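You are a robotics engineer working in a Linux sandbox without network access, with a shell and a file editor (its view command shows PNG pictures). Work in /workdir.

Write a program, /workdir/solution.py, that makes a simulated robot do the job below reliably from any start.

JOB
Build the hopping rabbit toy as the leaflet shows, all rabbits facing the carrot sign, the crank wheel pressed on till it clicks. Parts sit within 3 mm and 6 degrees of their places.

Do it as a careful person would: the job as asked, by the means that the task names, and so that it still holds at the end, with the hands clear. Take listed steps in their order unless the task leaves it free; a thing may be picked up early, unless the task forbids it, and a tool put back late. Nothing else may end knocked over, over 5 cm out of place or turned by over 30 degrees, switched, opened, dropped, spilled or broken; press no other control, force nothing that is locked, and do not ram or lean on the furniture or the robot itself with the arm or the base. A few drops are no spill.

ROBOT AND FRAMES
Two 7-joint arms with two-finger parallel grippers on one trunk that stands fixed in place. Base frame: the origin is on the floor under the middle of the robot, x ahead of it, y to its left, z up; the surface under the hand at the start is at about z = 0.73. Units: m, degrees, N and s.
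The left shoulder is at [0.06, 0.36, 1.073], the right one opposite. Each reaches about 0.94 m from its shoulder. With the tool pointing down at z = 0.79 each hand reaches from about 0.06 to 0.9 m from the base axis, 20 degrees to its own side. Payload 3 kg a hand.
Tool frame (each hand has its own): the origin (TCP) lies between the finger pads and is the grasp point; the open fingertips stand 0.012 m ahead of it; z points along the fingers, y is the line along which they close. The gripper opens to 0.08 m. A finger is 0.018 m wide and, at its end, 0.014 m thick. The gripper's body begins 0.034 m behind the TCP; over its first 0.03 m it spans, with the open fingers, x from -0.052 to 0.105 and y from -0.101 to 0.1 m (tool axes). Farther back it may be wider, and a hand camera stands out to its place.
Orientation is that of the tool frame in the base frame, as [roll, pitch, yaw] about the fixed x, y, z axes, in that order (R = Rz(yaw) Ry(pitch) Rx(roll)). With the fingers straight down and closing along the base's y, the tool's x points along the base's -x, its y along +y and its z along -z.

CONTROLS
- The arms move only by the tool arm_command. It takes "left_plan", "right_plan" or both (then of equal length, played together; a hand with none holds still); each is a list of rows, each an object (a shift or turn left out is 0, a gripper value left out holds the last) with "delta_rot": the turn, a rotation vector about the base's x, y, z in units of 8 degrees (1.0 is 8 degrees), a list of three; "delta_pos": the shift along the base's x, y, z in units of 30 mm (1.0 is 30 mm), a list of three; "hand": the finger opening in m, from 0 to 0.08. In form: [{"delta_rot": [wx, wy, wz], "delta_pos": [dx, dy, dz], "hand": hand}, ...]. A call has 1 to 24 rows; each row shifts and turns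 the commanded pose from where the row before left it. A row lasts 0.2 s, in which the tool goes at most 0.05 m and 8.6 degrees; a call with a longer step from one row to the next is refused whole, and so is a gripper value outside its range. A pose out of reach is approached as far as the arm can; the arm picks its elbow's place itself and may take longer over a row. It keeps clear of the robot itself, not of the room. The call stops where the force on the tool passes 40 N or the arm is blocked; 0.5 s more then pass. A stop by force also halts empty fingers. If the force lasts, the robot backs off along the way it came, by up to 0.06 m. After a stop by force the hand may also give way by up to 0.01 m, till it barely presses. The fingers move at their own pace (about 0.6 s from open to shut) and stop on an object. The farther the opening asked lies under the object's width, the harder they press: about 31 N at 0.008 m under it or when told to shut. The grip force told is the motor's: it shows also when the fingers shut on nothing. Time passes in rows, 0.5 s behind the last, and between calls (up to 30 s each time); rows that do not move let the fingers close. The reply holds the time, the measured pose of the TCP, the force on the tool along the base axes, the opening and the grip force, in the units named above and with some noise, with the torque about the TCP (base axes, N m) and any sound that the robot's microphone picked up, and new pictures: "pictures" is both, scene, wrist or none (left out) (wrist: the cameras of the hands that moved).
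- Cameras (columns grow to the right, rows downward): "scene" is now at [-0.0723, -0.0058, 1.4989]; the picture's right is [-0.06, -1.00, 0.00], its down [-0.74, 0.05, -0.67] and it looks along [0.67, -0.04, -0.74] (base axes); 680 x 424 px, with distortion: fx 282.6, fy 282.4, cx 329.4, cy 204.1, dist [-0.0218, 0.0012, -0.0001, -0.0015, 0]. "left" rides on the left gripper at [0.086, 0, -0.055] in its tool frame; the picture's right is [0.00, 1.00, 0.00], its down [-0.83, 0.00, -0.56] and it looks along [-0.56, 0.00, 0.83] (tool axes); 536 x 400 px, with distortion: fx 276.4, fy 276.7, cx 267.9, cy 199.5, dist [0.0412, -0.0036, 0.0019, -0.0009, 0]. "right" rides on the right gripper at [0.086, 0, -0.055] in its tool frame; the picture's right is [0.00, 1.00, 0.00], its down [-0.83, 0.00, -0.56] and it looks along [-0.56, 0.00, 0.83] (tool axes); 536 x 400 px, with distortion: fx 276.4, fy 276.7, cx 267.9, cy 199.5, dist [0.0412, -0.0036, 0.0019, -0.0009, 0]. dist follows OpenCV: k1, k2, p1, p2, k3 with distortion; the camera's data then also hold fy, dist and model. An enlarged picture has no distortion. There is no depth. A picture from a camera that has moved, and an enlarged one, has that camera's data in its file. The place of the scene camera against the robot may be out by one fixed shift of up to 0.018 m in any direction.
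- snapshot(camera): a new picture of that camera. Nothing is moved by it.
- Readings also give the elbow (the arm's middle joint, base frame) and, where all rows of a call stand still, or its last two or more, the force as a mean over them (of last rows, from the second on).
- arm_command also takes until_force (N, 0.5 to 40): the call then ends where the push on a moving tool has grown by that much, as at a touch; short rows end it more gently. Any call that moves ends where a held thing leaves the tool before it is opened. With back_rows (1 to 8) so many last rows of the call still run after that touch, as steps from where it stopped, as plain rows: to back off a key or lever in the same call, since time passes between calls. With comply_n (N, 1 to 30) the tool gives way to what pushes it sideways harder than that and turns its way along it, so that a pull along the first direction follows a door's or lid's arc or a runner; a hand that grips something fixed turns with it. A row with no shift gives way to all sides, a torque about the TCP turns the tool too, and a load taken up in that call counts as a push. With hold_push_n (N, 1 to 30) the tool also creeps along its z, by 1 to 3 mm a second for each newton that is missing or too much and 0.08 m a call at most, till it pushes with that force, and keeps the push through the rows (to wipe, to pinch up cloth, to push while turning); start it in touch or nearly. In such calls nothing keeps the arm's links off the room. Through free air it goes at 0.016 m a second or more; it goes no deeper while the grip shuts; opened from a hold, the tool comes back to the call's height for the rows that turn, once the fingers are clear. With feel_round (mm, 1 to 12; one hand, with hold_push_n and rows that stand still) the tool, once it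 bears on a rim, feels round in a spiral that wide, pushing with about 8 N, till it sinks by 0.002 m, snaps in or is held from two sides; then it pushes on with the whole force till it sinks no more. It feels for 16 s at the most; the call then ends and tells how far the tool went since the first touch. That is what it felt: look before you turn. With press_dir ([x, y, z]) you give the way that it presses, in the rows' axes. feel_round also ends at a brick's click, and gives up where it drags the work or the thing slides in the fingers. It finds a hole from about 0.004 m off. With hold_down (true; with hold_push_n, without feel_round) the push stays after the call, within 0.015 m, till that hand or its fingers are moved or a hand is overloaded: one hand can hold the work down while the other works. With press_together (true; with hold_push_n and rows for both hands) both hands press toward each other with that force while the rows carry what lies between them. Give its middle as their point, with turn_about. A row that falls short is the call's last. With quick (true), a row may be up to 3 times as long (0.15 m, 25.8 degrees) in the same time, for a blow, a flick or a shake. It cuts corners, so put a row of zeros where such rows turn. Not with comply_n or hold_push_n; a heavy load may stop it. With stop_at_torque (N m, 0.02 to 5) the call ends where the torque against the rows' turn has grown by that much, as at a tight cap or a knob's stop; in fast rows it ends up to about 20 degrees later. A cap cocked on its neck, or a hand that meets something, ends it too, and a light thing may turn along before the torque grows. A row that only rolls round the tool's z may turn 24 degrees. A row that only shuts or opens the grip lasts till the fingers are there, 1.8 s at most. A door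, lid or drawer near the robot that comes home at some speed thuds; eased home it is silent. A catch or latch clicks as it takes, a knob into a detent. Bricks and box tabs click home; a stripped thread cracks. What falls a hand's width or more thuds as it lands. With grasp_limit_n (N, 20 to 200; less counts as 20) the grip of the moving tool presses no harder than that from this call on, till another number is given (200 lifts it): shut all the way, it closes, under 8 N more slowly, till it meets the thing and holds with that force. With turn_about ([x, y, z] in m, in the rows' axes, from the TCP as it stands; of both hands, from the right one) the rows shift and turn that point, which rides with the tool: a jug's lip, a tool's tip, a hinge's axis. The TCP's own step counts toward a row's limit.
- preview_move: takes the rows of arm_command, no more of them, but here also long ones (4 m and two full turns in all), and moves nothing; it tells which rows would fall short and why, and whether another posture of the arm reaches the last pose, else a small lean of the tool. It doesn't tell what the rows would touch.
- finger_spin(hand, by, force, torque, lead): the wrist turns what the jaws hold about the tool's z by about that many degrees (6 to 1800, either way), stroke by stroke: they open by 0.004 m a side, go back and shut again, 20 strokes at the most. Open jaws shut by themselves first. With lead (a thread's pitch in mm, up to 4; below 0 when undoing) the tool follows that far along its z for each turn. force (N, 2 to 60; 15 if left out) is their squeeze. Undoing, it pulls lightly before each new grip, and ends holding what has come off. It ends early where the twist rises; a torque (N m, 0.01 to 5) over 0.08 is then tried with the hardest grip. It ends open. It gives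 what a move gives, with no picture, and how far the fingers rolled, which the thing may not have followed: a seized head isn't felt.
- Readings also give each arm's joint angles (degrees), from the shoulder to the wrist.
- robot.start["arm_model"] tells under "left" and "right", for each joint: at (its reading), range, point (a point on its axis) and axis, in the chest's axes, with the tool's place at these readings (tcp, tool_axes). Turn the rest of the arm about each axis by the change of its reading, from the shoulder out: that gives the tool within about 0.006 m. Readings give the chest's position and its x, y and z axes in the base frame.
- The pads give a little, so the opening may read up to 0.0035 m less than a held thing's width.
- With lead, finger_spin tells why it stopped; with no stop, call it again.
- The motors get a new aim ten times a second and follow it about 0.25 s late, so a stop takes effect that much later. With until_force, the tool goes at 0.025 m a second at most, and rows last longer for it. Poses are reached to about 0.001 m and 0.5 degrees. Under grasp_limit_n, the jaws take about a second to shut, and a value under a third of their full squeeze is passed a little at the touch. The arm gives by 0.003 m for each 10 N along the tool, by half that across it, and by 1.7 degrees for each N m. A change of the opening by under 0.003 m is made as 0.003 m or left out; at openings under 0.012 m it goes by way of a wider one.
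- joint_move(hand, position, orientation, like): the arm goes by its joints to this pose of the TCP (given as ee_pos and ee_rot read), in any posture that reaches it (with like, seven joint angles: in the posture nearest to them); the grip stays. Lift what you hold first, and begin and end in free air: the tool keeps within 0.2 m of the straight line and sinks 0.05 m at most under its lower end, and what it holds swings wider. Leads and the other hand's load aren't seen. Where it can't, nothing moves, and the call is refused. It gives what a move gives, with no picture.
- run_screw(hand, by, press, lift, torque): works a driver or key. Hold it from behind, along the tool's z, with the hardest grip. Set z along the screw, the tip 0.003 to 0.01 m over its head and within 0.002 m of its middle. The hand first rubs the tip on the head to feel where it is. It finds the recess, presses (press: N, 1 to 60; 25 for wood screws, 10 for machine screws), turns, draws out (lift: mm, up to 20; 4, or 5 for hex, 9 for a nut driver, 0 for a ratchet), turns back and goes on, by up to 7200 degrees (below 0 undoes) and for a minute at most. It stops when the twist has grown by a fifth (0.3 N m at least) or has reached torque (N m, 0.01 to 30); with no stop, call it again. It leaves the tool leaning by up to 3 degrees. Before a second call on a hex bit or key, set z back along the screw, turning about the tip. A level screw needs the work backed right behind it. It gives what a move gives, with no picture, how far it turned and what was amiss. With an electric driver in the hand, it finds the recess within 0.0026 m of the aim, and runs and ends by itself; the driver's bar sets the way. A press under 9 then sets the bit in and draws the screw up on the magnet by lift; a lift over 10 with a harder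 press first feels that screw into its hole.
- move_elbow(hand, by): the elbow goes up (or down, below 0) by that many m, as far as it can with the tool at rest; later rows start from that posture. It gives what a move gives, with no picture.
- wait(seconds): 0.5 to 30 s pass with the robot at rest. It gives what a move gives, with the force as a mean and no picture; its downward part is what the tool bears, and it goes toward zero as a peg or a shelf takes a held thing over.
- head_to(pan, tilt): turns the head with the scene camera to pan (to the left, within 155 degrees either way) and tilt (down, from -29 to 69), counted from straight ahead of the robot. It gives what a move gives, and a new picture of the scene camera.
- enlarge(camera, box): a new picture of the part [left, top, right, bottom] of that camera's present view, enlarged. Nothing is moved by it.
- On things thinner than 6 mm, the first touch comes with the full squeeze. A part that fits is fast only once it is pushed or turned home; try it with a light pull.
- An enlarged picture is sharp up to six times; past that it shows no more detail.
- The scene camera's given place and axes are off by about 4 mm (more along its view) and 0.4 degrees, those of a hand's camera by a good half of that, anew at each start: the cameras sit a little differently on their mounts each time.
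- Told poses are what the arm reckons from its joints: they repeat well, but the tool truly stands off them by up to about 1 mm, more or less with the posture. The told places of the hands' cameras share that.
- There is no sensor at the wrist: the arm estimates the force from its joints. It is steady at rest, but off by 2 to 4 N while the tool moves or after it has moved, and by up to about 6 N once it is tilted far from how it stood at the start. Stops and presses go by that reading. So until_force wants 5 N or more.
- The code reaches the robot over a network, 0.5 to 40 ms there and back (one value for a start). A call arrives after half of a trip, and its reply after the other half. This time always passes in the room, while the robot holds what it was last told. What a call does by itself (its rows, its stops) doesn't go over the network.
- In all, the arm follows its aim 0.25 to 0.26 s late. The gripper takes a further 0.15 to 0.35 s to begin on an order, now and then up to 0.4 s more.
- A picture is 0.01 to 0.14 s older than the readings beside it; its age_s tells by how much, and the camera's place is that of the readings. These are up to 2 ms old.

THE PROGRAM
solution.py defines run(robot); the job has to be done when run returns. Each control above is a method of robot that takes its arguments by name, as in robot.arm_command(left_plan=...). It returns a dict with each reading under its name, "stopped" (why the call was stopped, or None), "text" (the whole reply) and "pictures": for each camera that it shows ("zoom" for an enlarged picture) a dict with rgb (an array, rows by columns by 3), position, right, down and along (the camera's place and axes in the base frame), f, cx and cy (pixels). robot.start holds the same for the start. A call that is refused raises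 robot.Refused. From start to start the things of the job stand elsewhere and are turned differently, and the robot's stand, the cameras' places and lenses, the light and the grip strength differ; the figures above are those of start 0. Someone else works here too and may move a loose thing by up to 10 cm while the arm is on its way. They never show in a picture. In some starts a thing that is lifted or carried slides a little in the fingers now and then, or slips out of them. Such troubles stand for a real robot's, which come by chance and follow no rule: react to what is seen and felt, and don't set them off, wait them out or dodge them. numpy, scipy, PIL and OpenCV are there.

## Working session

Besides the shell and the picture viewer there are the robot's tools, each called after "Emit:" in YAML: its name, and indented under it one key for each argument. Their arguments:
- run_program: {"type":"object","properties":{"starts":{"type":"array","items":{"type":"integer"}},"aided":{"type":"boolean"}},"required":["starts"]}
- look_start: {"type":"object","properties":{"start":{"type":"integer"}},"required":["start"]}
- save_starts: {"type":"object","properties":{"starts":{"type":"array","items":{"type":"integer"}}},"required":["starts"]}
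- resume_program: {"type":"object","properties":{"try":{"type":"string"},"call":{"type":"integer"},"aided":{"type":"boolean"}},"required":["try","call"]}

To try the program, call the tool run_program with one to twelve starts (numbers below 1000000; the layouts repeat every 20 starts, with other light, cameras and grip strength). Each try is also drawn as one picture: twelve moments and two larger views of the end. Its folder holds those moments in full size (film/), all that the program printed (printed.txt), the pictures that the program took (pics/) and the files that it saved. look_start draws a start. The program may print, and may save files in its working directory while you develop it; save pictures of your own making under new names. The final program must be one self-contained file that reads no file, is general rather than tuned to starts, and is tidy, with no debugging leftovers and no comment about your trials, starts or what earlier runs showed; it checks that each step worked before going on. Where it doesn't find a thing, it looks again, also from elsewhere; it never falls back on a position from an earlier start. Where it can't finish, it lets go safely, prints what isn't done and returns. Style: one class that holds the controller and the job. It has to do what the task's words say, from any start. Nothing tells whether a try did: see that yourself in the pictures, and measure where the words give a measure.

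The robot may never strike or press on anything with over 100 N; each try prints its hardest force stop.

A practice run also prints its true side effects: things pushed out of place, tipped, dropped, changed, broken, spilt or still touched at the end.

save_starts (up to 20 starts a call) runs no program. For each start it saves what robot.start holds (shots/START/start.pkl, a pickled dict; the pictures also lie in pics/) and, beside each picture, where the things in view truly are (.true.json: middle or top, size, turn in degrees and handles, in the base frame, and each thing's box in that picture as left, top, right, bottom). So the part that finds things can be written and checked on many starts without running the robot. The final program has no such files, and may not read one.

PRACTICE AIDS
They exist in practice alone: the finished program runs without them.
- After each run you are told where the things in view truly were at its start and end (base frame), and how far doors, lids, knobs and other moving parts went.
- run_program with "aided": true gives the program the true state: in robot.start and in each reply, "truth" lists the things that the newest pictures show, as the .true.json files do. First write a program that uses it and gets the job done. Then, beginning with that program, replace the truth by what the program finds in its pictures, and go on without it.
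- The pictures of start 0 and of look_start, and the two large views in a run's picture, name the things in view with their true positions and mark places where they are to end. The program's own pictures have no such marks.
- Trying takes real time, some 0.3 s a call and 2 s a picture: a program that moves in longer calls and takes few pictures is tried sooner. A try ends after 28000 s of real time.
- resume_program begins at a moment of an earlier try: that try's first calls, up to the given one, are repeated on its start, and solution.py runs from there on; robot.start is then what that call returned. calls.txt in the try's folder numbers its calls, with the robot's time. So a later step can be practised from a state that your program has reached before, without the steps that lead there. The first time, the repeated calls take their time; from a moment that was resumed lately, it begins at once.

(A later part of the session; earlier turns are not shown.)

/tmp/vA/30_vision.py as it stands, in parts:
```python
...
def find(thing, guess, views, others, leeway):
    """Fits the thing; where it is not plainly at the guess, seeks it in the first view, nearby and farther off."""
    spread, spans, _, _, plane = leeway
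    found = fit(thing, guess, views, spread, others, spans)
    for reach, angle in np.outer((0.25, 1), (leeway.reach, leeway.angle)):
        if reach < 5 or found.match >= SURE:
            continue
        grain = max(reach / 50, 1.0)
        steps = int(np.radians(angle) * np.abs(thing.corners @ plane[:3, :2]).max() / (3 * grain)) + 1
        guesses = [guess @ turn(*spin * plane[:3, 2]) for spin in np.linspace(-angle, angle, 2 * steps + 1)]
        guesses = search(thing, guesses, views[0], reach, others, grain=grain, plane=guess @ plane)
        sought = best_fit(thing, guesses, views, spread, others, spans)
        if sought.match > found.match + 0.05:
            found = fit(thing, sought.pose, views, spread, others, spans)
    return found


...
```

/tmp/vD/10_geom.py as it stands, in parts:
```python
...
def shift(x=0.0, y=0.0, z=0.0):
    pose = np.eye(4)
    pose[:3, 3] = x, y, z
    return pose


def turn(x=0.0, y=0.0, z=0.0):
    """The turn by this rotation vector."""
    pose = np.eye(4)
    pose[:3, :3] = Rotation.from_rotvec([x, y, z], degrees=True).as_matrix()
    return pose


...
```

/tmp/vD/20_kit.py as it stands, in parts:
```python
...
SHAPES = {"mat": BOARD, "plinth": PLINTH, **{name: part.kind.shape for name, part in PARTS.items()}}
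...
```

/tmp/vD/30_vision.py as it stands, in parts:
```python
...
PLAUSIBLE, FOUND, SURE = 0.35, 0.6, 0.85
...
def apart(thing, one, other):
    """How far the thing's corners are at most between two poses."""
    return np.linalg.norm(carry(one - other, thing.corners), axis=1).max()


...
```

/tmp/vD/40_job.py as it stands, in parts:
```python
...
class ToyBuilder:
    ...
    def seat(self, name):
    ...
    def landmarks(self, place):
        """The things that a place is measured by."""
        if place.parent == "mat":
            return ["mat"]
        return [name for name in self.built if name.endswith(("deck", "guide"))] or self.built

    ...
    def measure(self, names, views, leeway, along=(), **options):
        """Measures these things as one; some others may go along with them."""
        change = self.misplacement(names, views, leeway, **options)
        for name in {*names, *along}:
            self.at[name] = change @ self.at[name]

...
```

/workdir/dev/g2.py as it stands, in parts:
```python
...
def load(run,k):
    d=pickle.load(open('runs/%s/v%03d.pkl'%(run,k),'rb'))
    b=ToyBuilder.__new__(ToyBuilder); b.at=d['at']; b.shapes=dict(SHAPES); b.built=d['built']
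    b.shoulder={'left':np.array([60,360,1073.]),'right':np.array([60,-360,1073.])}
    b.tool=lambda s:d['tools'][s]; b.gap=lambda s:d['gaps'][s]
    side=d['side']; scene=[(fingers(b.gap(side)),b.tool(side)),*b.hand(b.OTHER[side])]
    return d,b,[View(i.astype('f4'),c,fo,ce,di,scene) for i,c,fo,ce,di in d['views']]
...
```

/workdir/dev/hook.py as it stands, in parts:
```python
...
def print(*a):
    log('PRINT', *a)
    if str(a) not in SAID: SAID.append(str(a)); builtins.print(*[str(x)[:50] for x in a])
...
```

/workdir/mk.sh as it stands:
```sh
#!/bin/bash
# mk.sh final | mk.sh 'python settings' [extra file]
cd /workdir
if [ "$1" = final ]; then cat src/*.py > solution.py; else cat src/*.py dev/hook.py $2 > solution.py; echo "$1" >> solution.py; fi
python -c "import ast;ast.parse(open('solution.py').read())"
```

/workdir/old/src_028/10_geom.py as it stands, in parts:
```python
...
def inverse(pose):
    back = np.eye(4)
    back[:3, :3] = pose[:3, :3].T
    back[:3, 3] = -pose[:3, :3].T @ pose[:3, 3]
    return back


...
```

```bash
cd /workdir && export OMP_NUM_THREADS=1; sed -i 's/grain = max(reach \/ 50, 1.0)/grain = max(reach \/ 50, 0.5)/' src/30_vision.py
cat > dev/g3.py <<'EOF'
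# offline: pick / place / moved searches from wrong priors. g3.py SRC RUN...
exec(open('dev/g2.py').read().split('def job')[0])
def job(a):
    run,k,name,who=a
    d,b,views=load(run,k); rng=np.random.default_rng(k); out=[]
    if who=='pick': names=[name]; L=b.NEARBY; least=FOUND
    elif who=='measure_place': names=b.landmarks(b.seat(d['hold'][0])) if d['hold'] else b.built; L=b.NEARBY; least=.45
    else: names=b.built; L=b.MOVED; least=.45
    at0=dict(b.at)
    try: b.measure(names,views,b.NEARBY,least=least)
    except Setback: return who,[]
    true=dict(b.at)
    for t in range(2 if who!='inspect' else 8):
        r=rng.uniform(.2,.8)*L.reach; phi=rng.uniform(0,6.3); ang=rng.uniform(-.6,.6)*L.angle
        p=true[names[0]]; ch=p@shift(r*np.sin(phi),r*np.cos(phi),0)@turn(z=ang)@inverse(p)
        b.at=dict(true)
        for n in names: b.at[n]=ch@true[n]
        try:
            b.measure(names,views,L,least=least); e=apart(SHAPES[names[0]],b.at[names[0]],true[names[0]])
            res='ok' if e<1.5 else 'near' if e<4 else 'WRONG'
        except Setback: res='miss'; e=0
        out.append((res,name,run,k,round(r,1),round(ang),round(e,1)))
    return who,out
if __name__=='__main__':
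    jobs=[]
    for run in sys.argv[2:]:
        seen=set(); L=open('runs/%s/log.txt'%run).read(); part=None
        for m in re.finditer(r'== (.*?) call|v(\d+) c\d+ (pick|measure_place|inspect) (.*?) \+\d',L):
            if m[1]: part=m[1]; continue
            k,who,name=int(m[2]),m[3],m[4]
            if (part,who) in seen: continue
            seen.add((part,who)); jobs.append((run,k,name,who))
    t=time.time(); C=collections.defaultdict(collections.Counter); bad=[]
    for who,out in Pool(2).imap_unordered(job,jobs):
        for o in out:
            C[who][o[0]]+=1
            if o[0] not in('ok','near'): bad.append((who,*o))
    for n,c in C.items(): print(n,dict(c))
    print('%.0fs'%(time.time()-t))
    for b in sorted(bad)[:12]: print(*b)
EOF
R="041_start22 041_start43 041_start45 055_start116"; timeout 280 python dev/g3.py old/src_054 $R; timeout 280 python dev/g3.py src $R
```

```text
measure_place {'ok': 88}
pick {'WRONG': 4, 'ok': 86, 'near': 6}
inspect {'ok': 32}
121s
pick WRONG pink rabbit 041_start22 77 10.1 -1 23.1
pick WRONG pink rabbit 055_start116 77 10.1 -1 8.8
pick WRONG right wall 041_start22 6 7.8 -1 7.0
pick WRONG right wall 055_start116 6 6.4 1 15.5
measure_place {'ok': 88}
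pick {'ok': 90, 'WRONG': 2, 'near': 4}
inspect {'ok': 32}
166s
pick WRONG pink rabbit 041_start22 77 6.0 -1 4.0
pick WRONG right wall 041_start45 6 6.4 1 5.4
```

```bash
cd /workdir && ./mk.sh "" && timeout 300 python dev/smoke.py 12 q | tail -5; ./mk.sh final && cp -r src old/src_056 && cp solution.py old/solution_056.py && python -m pyflakes solution.py 2>&1 | head
```

```text
The toy is built.
built 13 calls 420 clock 387.70000000000005
python3.13: No module named pyflakes
```

Emit:
run_program:
  starts: [125,126,127,128,129,130,131,132,133,134,135,136]

```text
start 125: the program ran to its end; ended at 475 s after 421 calls; force stops 0; side effects: none; picture: runs/056_start125/film.png
truly, at the start (base frame, m): end wall middle [0.635, 0.14, 0.804], turned -90.0 degrees; end wall middle [0.635, 0.195, 0.804], turned -90.0 degrees; cam shaft middle [0.52, -0.057, 0.779], turned -146.0 degrees; grass deck middle [0.443, -0.05, 0.765], turned -90.0 degrees; guide block middle [0.495, -0.235, 0.763], turned -90.0 degrees; white hopping rabbit middle [0.495, 0.12, 0.807], turned -90.0 degrees; guide block middle [0.495, -0.29, 0.763], turned -90.0 degrees; pink hopping rabbit middle [0.495, 0.192, 0.807], turned -90.0 degrees; guide block middle [0.495, -0.345, 0.763], turned -90.0 degrees; yellow hopping rabbit middle [0.495, 0.264, 0.807], turned -90.0 degrees; carrot sign middle [0.635, -0.34, 0.787], turned -90.0 degrees; crank wheel middle [0.635, -0.259, 0.772], turned 163.0 degrees; toy plinth middle [0.625, -0.05, 0.759], turned -90.0 degrees; cam toy board middle [0.565, -0.05, 0.757], turned -90.0 degrees
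truly, at the end (base frame, m): end wall middle [0.625, -0.149, 0.811], turned -90.0 degrees; end wall middle [0.625, 0.051, 0.811], turned -90.0 degrees; cam shaft middle [0.626, -0.056, 0.804], turned 3.0 degrees; grass deck middle [0.626, -0.05, 0.855], turned -90.0 degrees; guide block middle [0.625, 0.017, 0.859], turned -90.0 degrees; white hopping rabbit middle [0.625, 0.017, 0.875], turned -92.0 degrees; guide block middle [0.626, -0.037, 0.859], turned -90.0 degrees; pink hopping rabbit middle [0.625, -0.037, 0.885], turned -90.0 degrees; guide block middle [0.625, -0.092, 0.859], turned -90.0 degrees; yellow hopping rabbit middle [0.626, -0.092, 0.886], turned -90.0 degrees; carrot sign middle [0.625, -0.132, 0.884], turned -90.0 degrees; crank wheel middle [0.626, -0.18, 0.806], turned 180.0 degrees
The toy is built.

start 126: the program ran to its end; ended at 523 s after 479 calls; force stops 0; side effects: none; picture: runs/056_start126/film.png
truly, at the start (base frame, m): end wall middle [0.735, 0.24, 0.804], turned -90.0 degrees; end wall middle [0.735, 0.295, 0.804], turned -90.0 degrees; cam shaft middle [0.62, 0.043, 0.779], turned -146.0 degrees; grass deck middle [0.543, 0.05, 0.765], turned -90.0 degrees; guide block middle [0.595, -0.135, 0.763], turned -90.0 degrees; white hopping rabbit middle [0.595, 0.22, 0.807], turned -90.0 degrees; guide block middle [0.595, -0.19, 0.763], turned -90.0 degrees; pink hopping rabbit middle [0.595, 0.292, 0.807], turned -90.0 degrees; guide block middle [0.595, -0.245, 0.763], turned -90.0 degrees; yellow hopping rabbit middle [0.595, 0.364, 0.807], turned -90.0 degrees; carrot sign middle [0.735, -0.24, 0.787], turned -90.0 degrees; crank wheel middle [0.735, -0.16, 0.772], turned 163.0 degrees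; toy plinth middle [0.725, 0.05, 0.759], turned -90.0 degrees; cam toy board middle [0.665, 0.05, 0.757], turned -90.0 degrees
truly, at the end (base frame, m): end wall middle [0.725, -0.05, 0.811], turned -90.0 degrees; end wall middle [0.725, 0.15, 0.811], turned -90.0 degrees; cam shaft middle [0.725, 0.043, 0.804], turned 176.0 degrees; grass deck middle [0.726, 0.05, 0.855], turned -90.0 degrees; guide block middle [0.726, 0.116, 0.859], turned -90.0 degrees; white hopping rabbit middle [0.726, 0.116, 0.875], turned -90.0 degrees; guide block middle [0.725, 0.062, 0.859], turned -90.0 degrees; pink hopping rabbit middle [0.725, 0.062, 0.886], turned -90.0 degrees; guide block middle [0.726, 0.008, 0.859], turned -90.0 degrees; yellow hopping rabbit middle [0.726, 0.008, 0.885], turned -90.0 degrees; carrot sign middle [0.726, -0.033, 0.884], turned -90.0 degrees; crank wheel middle [0.725, -0.081, 0.806], turned 179.0 degrees
The toy is built.

start 127: the program ran to its end; ended at 470 s after 400 calls; force stops 0; side effects: none; picture: runs/056_start127/film.png
truly, at the start (base frame, m): end wall middle [0.735, 0.19, 0.804], turned -90.0 degrees; end wall middle [0.735, 0.245, 0.804], turned -90.0 degrees; cam shaft middle [0.62, -0.007, 0.779], turned -146.0 degrees; grass deck middle [0.543, 0.0, 0.765], turned -90.0 degrees; guide block middle [0.595, -0.185, 0.763], turned -90.0 degrees; white hopping rabbit middle [0.595, 0.171, 0.807], turned -90.0 degrees; guide block middle [0.595, -0.24, 0.763], turned -90.0 degrees; pink hopping rabbit middle [0.595, 0.243, 0.807], turned -90.0 degrees; guide block middle [0.595, -0.295, 0.763], turned -90.0 degrees; yellow hopping rabbit middle [0.595, 0.315, 0.807], turned -90.0 degrees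; carrot sign middle [0.735, -0.29, 0.787], turned -90.0 degrees; crank wheel middle [0.735, -0.209, 0.772], turned 163.0 degrees; cam toy board middle [0.665, 0.0, 0.757], turned -90.0 degrees; toy plinth middle [0.725, 0.0, 0.759], turned -90.0 degrees
truly, at the end (base frame, m): end wall middle [0.725, -0.1, 0.811], turned -90.0 degrees; end wall middle [0.725, 0.1, 0.811], turned -90.0 degrees; cam shaft middle [0.726, -0.007, 0.804], turned 166.0 degrees; grass deck middle [0.725, 0.001, 0.855], turned -90.0 degrees; guide block middle [0.725, 0.067, 0.859], turned -90.0 degrees; white hopping rabbit middle [0.725, 0.067, 0.875], turned -90.0 degrees; guide block middle [0.726, 0.013, 0.859], turned -90.0 degrees; pink hopping rabbit middle [0.725, 0.013, 0.885], turned -90.0 degrees; guide block middle [0.725, -0.041, 0.859], turned -90.0 degrees; yellow hopping rabbit middle [0.726, -0.041, 0.886], turned -90.0 degrees; carrot sign middle [0.726, -0.082, 0.884], turned -90.0 degrees; crank wheel middle [0.725, -0.131, 0.806], turned 0.0 degrees
The toy is built.

start 128: the program ran to its end; ended at 523 s after 442 calls; force stops 0; side effects: none; picture: runs/056_start128/film.png
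truly, at the start (base frame, m): end wall middle [0.735, 0.24, 0.804], turned -90.0 degrees; end wall middle [0.735, 0.295, 0.804], turned -90.0 degrees; cam shaft middle [0.62, 0.043, 0.779], turned -146.0 degrees; grass deck middle [0.543, 0.05, 0.765], turned -90.0 degrees; guide block middle [0.595, -0.135, 0.763], turned -90.0 degrees; white hopping rabbit middle [0.595, 0.221, 0.807], turned -90.0 degrees; guide block middle [0.595, -0.19, 0.763], turned -90.0 degrees; pink hopping rabbit middle [0.595, 0.293, 0.807], turned -90.0 degrees; guide block middle [0.595, -0.245, 0.763], turned -90.0 degrees; yellow hopping rabbit middle [0.595, 0.365, 0.807], turned -90.0 degrees; carrot sign middle [0.735, -0.24, 0.787], turned -90.0 degrees; crank wheel middle [0.735, -0.159, 0.772], turned 163.0 degrees; cam toy board middle [0.665, 0.05, 0.757], turned -90.0 degrees; toy plinth middle [0.725, 0.05, 0.759], turned -90.0 degrees
truly, at the end (base frame, m): end wall middle [0.725, -0.05, 0.811], turned -90.0 degrees; end wall middle [0.725, 0.15, 0.811], turned -90.0 degrees; cam shaft middle [0.726, 0.044, 0.804], turned 2.0 degrees; grass deck middle [0.726, 0.051, 0.855], turned -90.0 degrees; guide block middle [0.726, 0.117, 0.859], turned -90.0 degrees; white hopping rabbit middle [0.726, 0.117, 0.875], turned -90.0 degrees; guide block middle [0.725, 0.063, 0.859], turned -90.0 degrees; pink hopping rabbit middle [0.725, 0.063, 0.885], turned -90.0 degrees; guide block middle [0.726, 0.009, 0.859], turned -90.0 degrees; yellow hopping rabbit middle [0.726, 0.009, 0.886], turned -90.0 degrees; carrot sign middle [0.726, -0.032, 0.884], turned -90.0 degrees; crank wheel middle [0.726, -0.081, 0.806], turned 180.0 degrees
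The toy is built.

start 129: the program ran to its end; ended at 496 s after 424 calls; force stops 0; side effects: none; picture: runs/056_start129/film.png
truly, at the start (base frame, m): end wall middle [0.635, 0.24, 0.804], turned -90.0 degrees; end wall middle [0.635, 0.295, 0.804], turned -90.0 degrees; cam shaft middle [0.52, 0.043, 0.779], turned -146.0 degrees; grass deck middle [0.443, 0.05, 0.765], turned -90.0 degrees; guide block middle [0.495, -0.135, 0.763], turned -90.0 degrees; white hopping rabbit middle [0.495, 0.22, 0.807], turned -90.0 degrees; guide block middle [0.495, -0.19, 0.763], turned -90.0 degrees; pink hopping rabbit middle [0.495, 0.292, 0.807], turned -90.0 degrees; guide block middle [0.495, -0.245, 0.763], turned -90.0 degrees; yellow hopping rabbit middle [0.495, 0.364, 0.807], turned -90.0 degrees; carrot sign middle [0.635, -0.24, 0.787], turned -90.0 degrees; crank wheel middle [0.635, -0.159, 0.772], turned 163.0 degrees; toy plinth middle [0.625, 0.05, 0.759], turned -90.0 degrees; cam toy board middle [0.565, 0.05, 0.757], turned -90.0 degrees; cam toy leaflet middle [0.872, 0.158, 0.863], turned -81.0 degrees
truly, at the end (base frame, m): end wall middle [0.625, -0.05, 0.811], turned -90.0 degrees; end wall middle [0.625, 0.15, 0.811], turned -90.0 degrees; cam shaft middle [0.625, 0.044, 0.804], turned 176.0 degrees; grass deck middle [0.626, 0.05, 0.855], turned -90.0 degrees; guide block middle [0.626, 0.116, 0.859], turned -90.0 degrees; white hopping rabbit middle [0.626, 0.116, 0.875], turned -90.0 degrees; guide block middle [0.626, 0.062, 0.859], turned -90.0 degrees; pink hopping rabbit middle [0.625, 0.063, 0.886], turned -90.0 degrees; guide block middle [0.626, 0.008, 0.859], turned -90.0 degrees; yellow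 hopping rabbit middle [0.627, 0.008, 0.885], turned -90.0 degrees; carrot sign middle [0.626, -0.032, 0.884], turned -90.0 degrees; crank wheel middle [0.625, -0.08, 0.806], turned 0.0 degrees
The toy is built.

start 130: the program ran to its end; ended at 538 s after 452 calls; force stops 0; side effects: none; picture: runs/056_start130/film.png
truly, at the start (base frame, m): end wall middle [0.635, 0.14, 0.804], turned -90.0 degrees; end wall middle [0.635, 0.195, 0.804], turned -90.0 degrees; cam shaft middle [0.52, -0.057, 0.779], turned -146.0 degrees; grass deck middle [0.443, -0.05, 0.765], turned -90.0 degrees; guide block middle [0.495, -0.235, 0.763], turned -90.0 degrees; white hopping rabbit middle [0.495, 0.12, 0.807], turned -90.0 degrees; guide block middle [0.495, -0.29, 0.763], turned -90.0 degrees; pink hopping rabbit middle [0.495, 0.192, 0.807], turned -90.0 degrees; guide block middle [0.495, -0.345, 0.763], turned -90.0 degrees; yellow hopping rabbit middle [0.495, 0.264, 0.807], turned -90.0 degrees; carrot sign middle [0.635, -0.34, 0.787], turned -90.0 degrees; crank wheel middle [0.635, -0.259, 0.772], turned 163.0 degrees; toy plinth middle [0.625, -0.05, 0.759], turned -90.0 degrees; cam toy board middle [0.565, -0.05, 0.757], turned -90.0 degrees
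truly, at the end (base frame, m): end wall middle [0.625, -0.15, 0.811], turned -90.0 degrees; end wall middle [0.625, 0.05, 0.811], turned -90.0 degrees; cam shaft middle [0.626, -0.055, 0.804], turned 6.0 degrees; grass deck middle [0.625, -0.05, 0.855], turned -90.0 degrees; guide block middle [0.626, 0.017, 0.859], turned -90.0 degrees; white hopping rabbit middle [0.626, 0.017, 0.875], turned -90.0 degrees; guide block middle [0.626, -0.037, 0.859], turned -90.0 degrees; pink hopping rabbit middle [0.625, -0.037, 0.885], turned -90.0 degrees; guide block middle [0.626, -0.091, 0.859], turned 0.0 degrees; yellow hopping rabbit middle [0.626, -0.091, 0.885], turned -90.0 degrees; carrot sign middle [0.625, -0.132, 0.884], turned -90.0 degrees; crank wheel middle [0.626, -0.18, 0.806], turned 0.0 degrees
the right guide slipped out of the fingers; trying again
The toy is built.

start 131: the program ran to its end; ended at 498 s after 416 calls; force stops 0; side effects: none; picture: runs/056_start131/film.png
truly, at the start (base frame, m): end wall middle [0.785, 0.24, 0.804], turned -90.0 degrees; end wall middle [0.785, 0.295, 0.804], turned -90.0 degrees; cam shaft middle [0.67, 0.043, 0.779], turned -146.0 degrees; grass deck middle [0.593, 0.05, 0.765], turned -90.0 degrees; guide block middle [0.645, -0.135, 0.763], turned -90.0 degrees; white hopping rabbit middle [0.645, 0.221, 0.807], turned -90.0 degrees; guide block middle [0.645, -0.19, 0.763], turned -90.0 degrees; pink hopping rabbit middle [0.645, 0.293, 0.807], turned -90.0 degrees; guide block middle [0.645, -0.245, 0.763], turned -90.0 degrees; yellow hopping rabbit middle [0.645, 0.365, 0.807], turned -90.0 degrees; carrot sign middle [0.785, -0.24, 0.787], turned -90.0 degrees; crank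 wheel middle [0.785, -0.159, 0.772], turned 163.0 degrees; cam toy board middle [0.715, 0.05, 0.757], turned -90.0 degrees; toy plinth middle [0.775, 0.05, 0.759], turned -90.0 degrees
truly, at the end (base frame, m): end wall middle [0.775, -0.05, 0.811], turned -90.0 degrees; end wall middle [0.775, 0.151, 0.811], turned -90.0 degrees; cam shaft middle [0.776, 0.043, 0.804], turned 25.0 degrees; grass deck middle [0.776, 0.051, 0.855], turned -90.0 degrees; guide block middle [0.776, 0.116, 0.859], turned -90.0 degrees; white hopping rabbit middle [0.776, 0.116, 0.875], turned -90.0 degrees; guide block middle [0.775, 0.062, 0.859], turned -90.0 degrees; pink hopping rabbit middle [0.775, 0.063, 0.885], turned -90.0 degrees; guide block middle [0.776, 0.009, 0.859], turned -90.0 degrees; yellow hopping rabbit middle [0.776, 0.009, 0.885], turned -90.0 degrees; carrot sign middle [0.776, -0.031, 0.884], turned -90.0 degrees; crank wheel middle [0.776, -0.081, 0.806], turned 179.0 degrees
The toy is built.

start 132: the program ran to its end; ended at 559 s after 477 calls; force stops 0; side effects: none; picture: runs/056_start132/film.png
truly, at the start (base frame, m): end wall middle [0.785, 0.14, 0.804], turned -90.0 degrees; end wall middle [0.785, 0.195, 0.804], turned -90.0 degrees; cam shaft middle [0.67, -0.057, 0.779], turned -146.0 degrees; grass deck middle [0.593, -0.05, 0.765], turned -90.0 degrees; guide block middle [0.645, -0.235, 0.763], turned -90.0 degrees; white hopping rabbit middle [0.645, 0.121, 0.807], turned -90.0 degrees; guide block middle [0.645, -0.29, 0.763], turned -90.0 degrees; pink hopping rabbit middle [0.645, 0.193, 0.807], turned -90.0 degrees; guide block middle [0.645, -0.345, 0.763], turned -90.0 degrees; yellow hopping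 rabbit middle [0.645, 0.265, 0.807], turned -90.0 degrees; carrot sign middle [0.785, -0.34, 0.787], turned -90.0 degrees; crank wheel middle [0.785, -0.259, 0.772], turned 163.0 degrees; cam toy board middle [0.715, -0.05, 0.757], turned -90.0 degrees; toy plinth middle [0.775, -0.05, 0.759], turned -90.0 degrees
truly, at the end (base frame, m): end wall middle [0.775, -0.149, 0.811], turned -90.0 degrees; end wall middle [0.775, 0.051, 0.811], turned -90.0 degrees; cam shaft middle [0.776, -0.056, 0.804], turned 4.0 degrees; grass deck middle [0.776, -0.049, 0.855], turned -90.0 degrees; guide block middle [0.776, 0.017, 0.859], turned -90.0 degrees; white hopping rabbit middle [0.776, 0.018, 0.875], turned -90.0 degrees; guide block middle [0.776, -0.037, 0.859], turned -90.0 degrees; pink hopping rabbit middle [0.775, -0.036, 0.885], turned -90.0 degrees; guide block middle [0.776, -0.091, 0.859], turned -90.0 degrees; yellow hopping rabbit middle [0.776, -0.09, 0.885], turned -90.0 degrees; carrot sign middle [0.776, -0.131, 0.884], turned -90.0 degrees; crank wheel middle [0.775, -0.18, 0.806], turned 0.0 degrees
The toy is built.

start 133: the program ran to its end; ended at 497 s after 411 calls; force stops 0; side effects: none; picture: runs/056_start133/film.png
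truly, at the start (base frame, m): end wall middle [0.685, 0.19, 0.804], turned -90.0 degrees; end wall middle [0.685, 0.245, 0.804], turned -90.0 degrees; cam shaft middle [0.57, -0.007, 0.779], turned -146.0 degrees; grass deck middle [0.493, 0.0, 0.765], turned -90.0 degrees; guide block middle [0.545, -0.185, 0.763], turned -90.0 degrees; white hopping rabbit middle [0.545, 0.17, 0.807], turned -90.0 degrees; guide block middle [0.545, -0.24, 0.763], turned -90.0 degrees; pink hopping rabbit middle [0.545, 0.242, 0.807], turned -90.0 degrees; guide block middle [0.545, -0.295, 0.763], turned -90.0 degrees; yellow hopping rabbit middle [0.545, 0.314, 0.807], turned -90.0 degrees; carrot sign middle [0.685, -0.29, 0.787], turned -90.0 degrees; crank wheel middle [0.685, -0.209, 0.772], turned 163.0 degrees; toy plinth middle [0.675, 0.0, 0.759], turned -90.0 degrees; cam toy board middle [0.615, 0.0, 0.757], turned -90.0 degrees
truly, at the end (base frame, m): end wall middle [0.675, -0.1, 0.811], turned -90.0 degrees; end wall middle [0.675, 0.101, 0.811], turned -90.0 degrees; cam shaft middle [0.675, -0.007, 0.804], turned 177.0 degrees; grass deck middle [0.676, 0.0, 0.855], turned -90.0 degrees; guide block middle [0.676, 0.067, 0.859], turned -90.0 degrees; white hopping rabbit middle [0.677, 0.067, 0.875], turned -90.0 degrees; guide block middle [0.676, 0.013, 0.859], turned -90.0 degrees; pink hopping rabbit middle [0.675, 0.013, 0.886], turned -90.0 degrees; guide block middle [0.676, -0.042, 0.859], turned -90.0 degrees; yellow hopping rabbit middle [0.677, -0.042, 0.885], turned -90.0 degrees; carrot sign middle [0.676, -0.082, 0.884], turned -90.0 degrees; crank wheel middle [0.675, -0.131, 0.806], turned 1.0 degrees
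The toy is built.

start 134: the program ran to its end; ended at 522 s after 449 calls; force stops 0; side effects: none; picture: runs/056_start134/film.png
truly, at the start (base frame, m): end wall middle [0.635, 0.24, 0.804], turned -90.0 degrees; end wall middle [0.635, 0.295, 0.804], turned -90.0 degrees; cam shaft middle [0.52, 0.043, 0.779], turned -146.0 degrees; grass deck middle [0.443, 0.05, 0.765], turned -90.0 degrees; guide block middle [0.495, -0.135, 0.763], turned -90.0 degrees; white hopping rabbit middle [0.495, 0.22, 0.807], turned -90.0 degrees; guide block middle [0.495, -0.19, 0.763], turned -90.0 degrees; pink hopping rabbit middle [0.495, 0.292, 0.807], turned -90.0 degrees; guide block middle [0.495, -0.245, 0.763], turned -90.0 degrees; yellow hopping rabbit middle [0.495, 0.364, 0.807], turned -90.0 degrees; carrot sign middle [0.635, -0.24, 0.787], turned -90.0 degrees; crank wheel middle [0.635, -0.16, 0.772], turned 163.0 degrees; cam toy board middle [0.565, 0.05, 0.757], turned -90.0 degrees; toy plinth middle [0.625, 0.05, 0.759], turned -90.0 degrees; cam toy leaflet middle [0.887, 0.08, 0.863], turned -84.0 degrees
truly, at the end (base frame, m): end wall middle [0.625, -0.05, 0.811], turned -90.0 degrees; end wall middle [0.626, 0.15, 0.811], turned -90.0 degrees; cam shaft middle [0.626, 0.043, 0.804], turned 58.0 degrees; grass deck middle [0.626, 0.05, 0.855], turned -90.0 degrees; guide block middle [0.626, 0.117, 0.859], turned -90.0 degrees; white hopping rabbit middle [0.627, 0.117, 0.875], turned -90.0 degrees; guide block middle [0.626, 0.063, 0.859], turned -90.0 degrees; pink hopping rabbit middle [0.625, 0.063, 0.886], turned -90.0 degrees; guide block middle [0.626, 0.009, 0.859], turned -90.0 degrees; yellow hopping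 rabbit middle [0.627, 0.009, 0.885], turned -90.0 degrees; carrot sign middle [0.626, -0.031, 0.884], turned -90.0 degrees; crank wheel middle [0.625, -0.081, 0.806], turned 179.0 degrees
The toy is built.

start 135: the program ran to its end; ended at 499 s after 432 calls; force stops 0; side effects: none; picture: runs/056_start135/film.png
truly, at the start (base frame, m): end wall middle [0.685, 0.24, 0.804], turned -90.0 degrees; end wall middle [0.685, 0.295, 0.804], turned -90.0 degrees; cam shaft middle [0.57, 0.043, 0.779], turned -146.0 degrees; grass deck middle [0.493, 0.05, 0.765], turned -90.0 degrees; guide block middle [0.545, -0.135, 0.763], turned -90.0 degrees; white hopping rabbit middle [0.545, 0.22, 0.807], turned -90.0 degrees; guide block middle [0.545, -0.19, 0.763], turned -90.0 degrees; pink hopping rabbit middle [0.545, 0.292, 0.807], turned -90.0 degrees; guide block middle [0.545, -0.245, 0.763], turned -90.0 degrees; yellow hopping rabbit middle [0.545, 0.364, 0.807], turned -90.0 degrees; carrot sign middle [0.685, -0.24, 0.787], turned -90.0 degrees; crank wheel middle [0.685, -0.159, 0.772], turned 163.0 degrees; cam toy board middle [0.615, 0.05, 0.757], turned -90.0 degrees; toy plinth middle [0.675, 0.05, 0.759], turned -90.0 degrees
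truly, at the end (base frame, m): end wall middle [0.675, -0.05, 0.811], turned -90.0 degrees; end wall middle [0.675, 0.15, 0.811], turned -90.0 degrees; cam shaft middle [0.675, 0.044, 0.804], turned 178.0 degrees; grass deck middle [0.676, 0.05, 0.855], turned -90.0 degrees; guide block middle [0.676, 0.116, 0.859], turned -90.0 degrees; white hopping rabbit middle [0.676, 0.116, 0.875], turned -90.0 degrees; guide block middle [0.675, 0.062, 0.859], turned -90.0 degrees; pink hopping rabbit middle [0.675, 0.062, 0.886], turned -90.0 degrees; guide block middle [0.676, 0.008, 0.859], turned -90.0 degrees; yellow hopping rabbit middle [0.677, 0.008, 0.885], turned -90.0 degrees; carrot sign middle [0.676, -0.032, 0.884], turned -90.0 degrees; crank wheel middle [0.675, -0.081, 0.806], turned 1.0 degrees
The toy is built.

start 136: the program ran to its end; ended at 489 s after 412 calls; force stops 0; side effects: none; picture: runs/056_start136/film.png
truly, at the start (base frame, m): end wall middle [0.685, 0.19, 0.804], turned -90.0 degrees; end wall middle [0.685, 0.245, 0.804], turned -90.0 degrees; cam shaft middle [0.57, -0.007, 0.779], turned -146.0 degrees; grass deck middle [0.493, 0.0, 0.765], turned -90.0 degrees; guide block middle [0.545, -0.185, 0.763], turned -90.0 degrees; white hopping rabbit middle [0.545, 0.17, 0.807], turned -90.0 degrees; guide block middle [0.545, -0.24, 0.763], turned -90.0 degrees; pink hopping rabbit middle [0.545, 0.242, 0.807], turned -90.0 degrees; guide block middle [0.545, -0.295, 0.763], turned -90.0 degrees; yellow hopping rabbit middle [0.545, 0.314, 0.807], turned -90.0 degrees; carrot sign middle [0.685, -0.29, 0.787], turned -90.0 degrees; crank wheel middle [0.685, -0.21, 0.772], turned 163.0 degrees;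 toy plinth middle [0.675, 0.0, 0.759], turned -90.0 degrees; cam toy board middle [0.615, 0.0, 0.757], turned -90.0 degrees; cam toy leaflet middle [0.918, 0.079, 0.863], turned -90.0 degrees
truly, at the end (base frame, m): end wall middle [0.676, -0.1, 0.811], turned -90.0 degrees; end wall middle [0.675, 0.1, 0.811], turned -90.0 degrees; cam shaft middle [0.676, -0.007, 0.804], turned 5.0 degrees; grass deck middle [0.676, 0.0, 0.855], turned -90.0 degrees; guide block middle [0.676, 0.066, 0.859], turned -90.0 degrees; white hopping rabbit middle [0.677, 0.066, 0.875], turned -90.0 degrees; guide block middle [0.676, 0.012, 0.859], turned -90.0 degrees; pink hopping rabbit middle [0.676, 0.012, 0.886], turned -90.0 degrees; guide block middle [0.676, -0.042, 0.859], turned -90.0 degrees; yellow hopping rabbit middle [0.677, -0.042, 0.885], turned -90.0 degrees; carrot sign middle [0.676, -0.082, 0.884], turned -89.0 degrees; crank wheel middle [0.676, -0.131, 0.806], turned 9.0 degrees
The toy is built.
```

View /workdir/runs/056_start130/film.png

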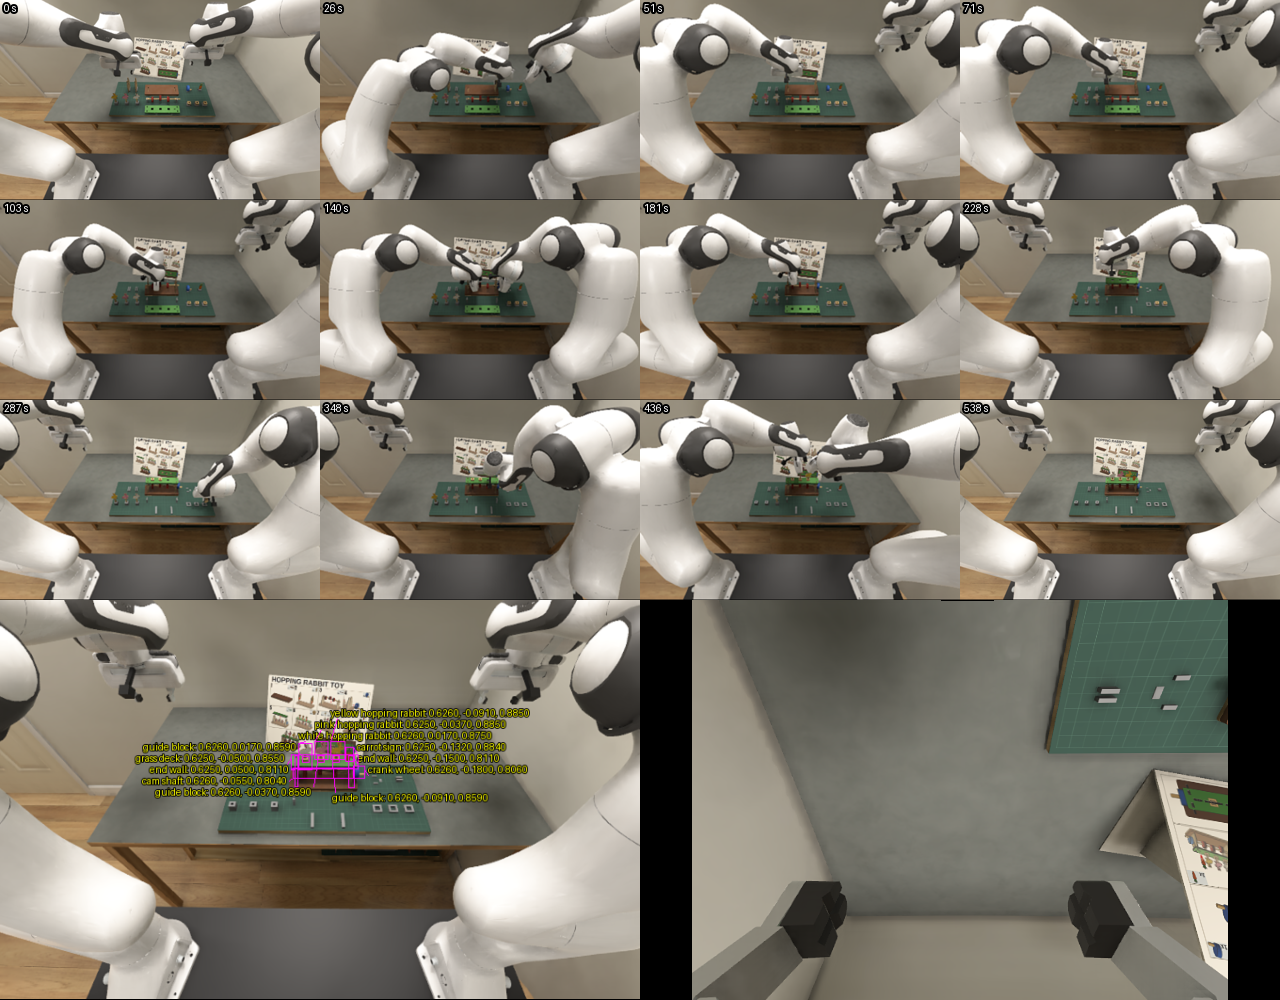

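```bash
cd /workdir; cmp solution.py old/solution_056.py && echo final-in-place; cat dev/x64.py; cat dev/x65.py
```

```text
final-in-place

# several drops per run; a part that can't be mounted is skipped
def FAULTS(rng):
    out={}
    for group,count in GROUPS:
        for i in rng.choice(len(group),count,replace=False):
            if rng.random()<0.65: out[(group[i],'lift')]=('drop',tuple(np.r_[rng.uniform(-18,18,2),rng.uniform(0,45)].round().tolist()),tuple(rng.uniform(-9,9,3).round().tolist()))
            else: out[(group[i],'way')]=('drop',round(float(rng.uniform(0.05,0.9)),2))
    return out
GUIDE_NAMES,RABBIT_NAMES=list(PARTS)[5:8],list(PARTS)[8:11]
def MAIN(d):
    d.ATTEMPTS=11; d.find_kit(); lost=[]
    for name in PARTS:
        if name in d.built or PARTS[name].parent in lost: continue
        t=d.robot.clock
        try: d.mount_part(name); log('RESULT',name,'ok','dropped' if any(f[0]==name for f in d.fired) else '','%.0fs'%(d.robot.clock-t))
        except (Setback,Failure) as e:
            log('RESULT',name,'LOST','%.0fs'%(d.robot.clock-t)); builtins.print('LOST',name); lost.append(name); d.withdraw(); d.let_go()
            if name.endswith(('wall','shaft','deck')): break
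            if name in RABBIT_NAMES+GUIDE_NAMES: lost+=GUIDE_NAMES
    d.withdraw()

Dev.make_way=Dev.drag_aside
def MAIN(d):
    d.ATTEMPTS=7
    d.mount_part(NAME,1); d.withdraw()
```

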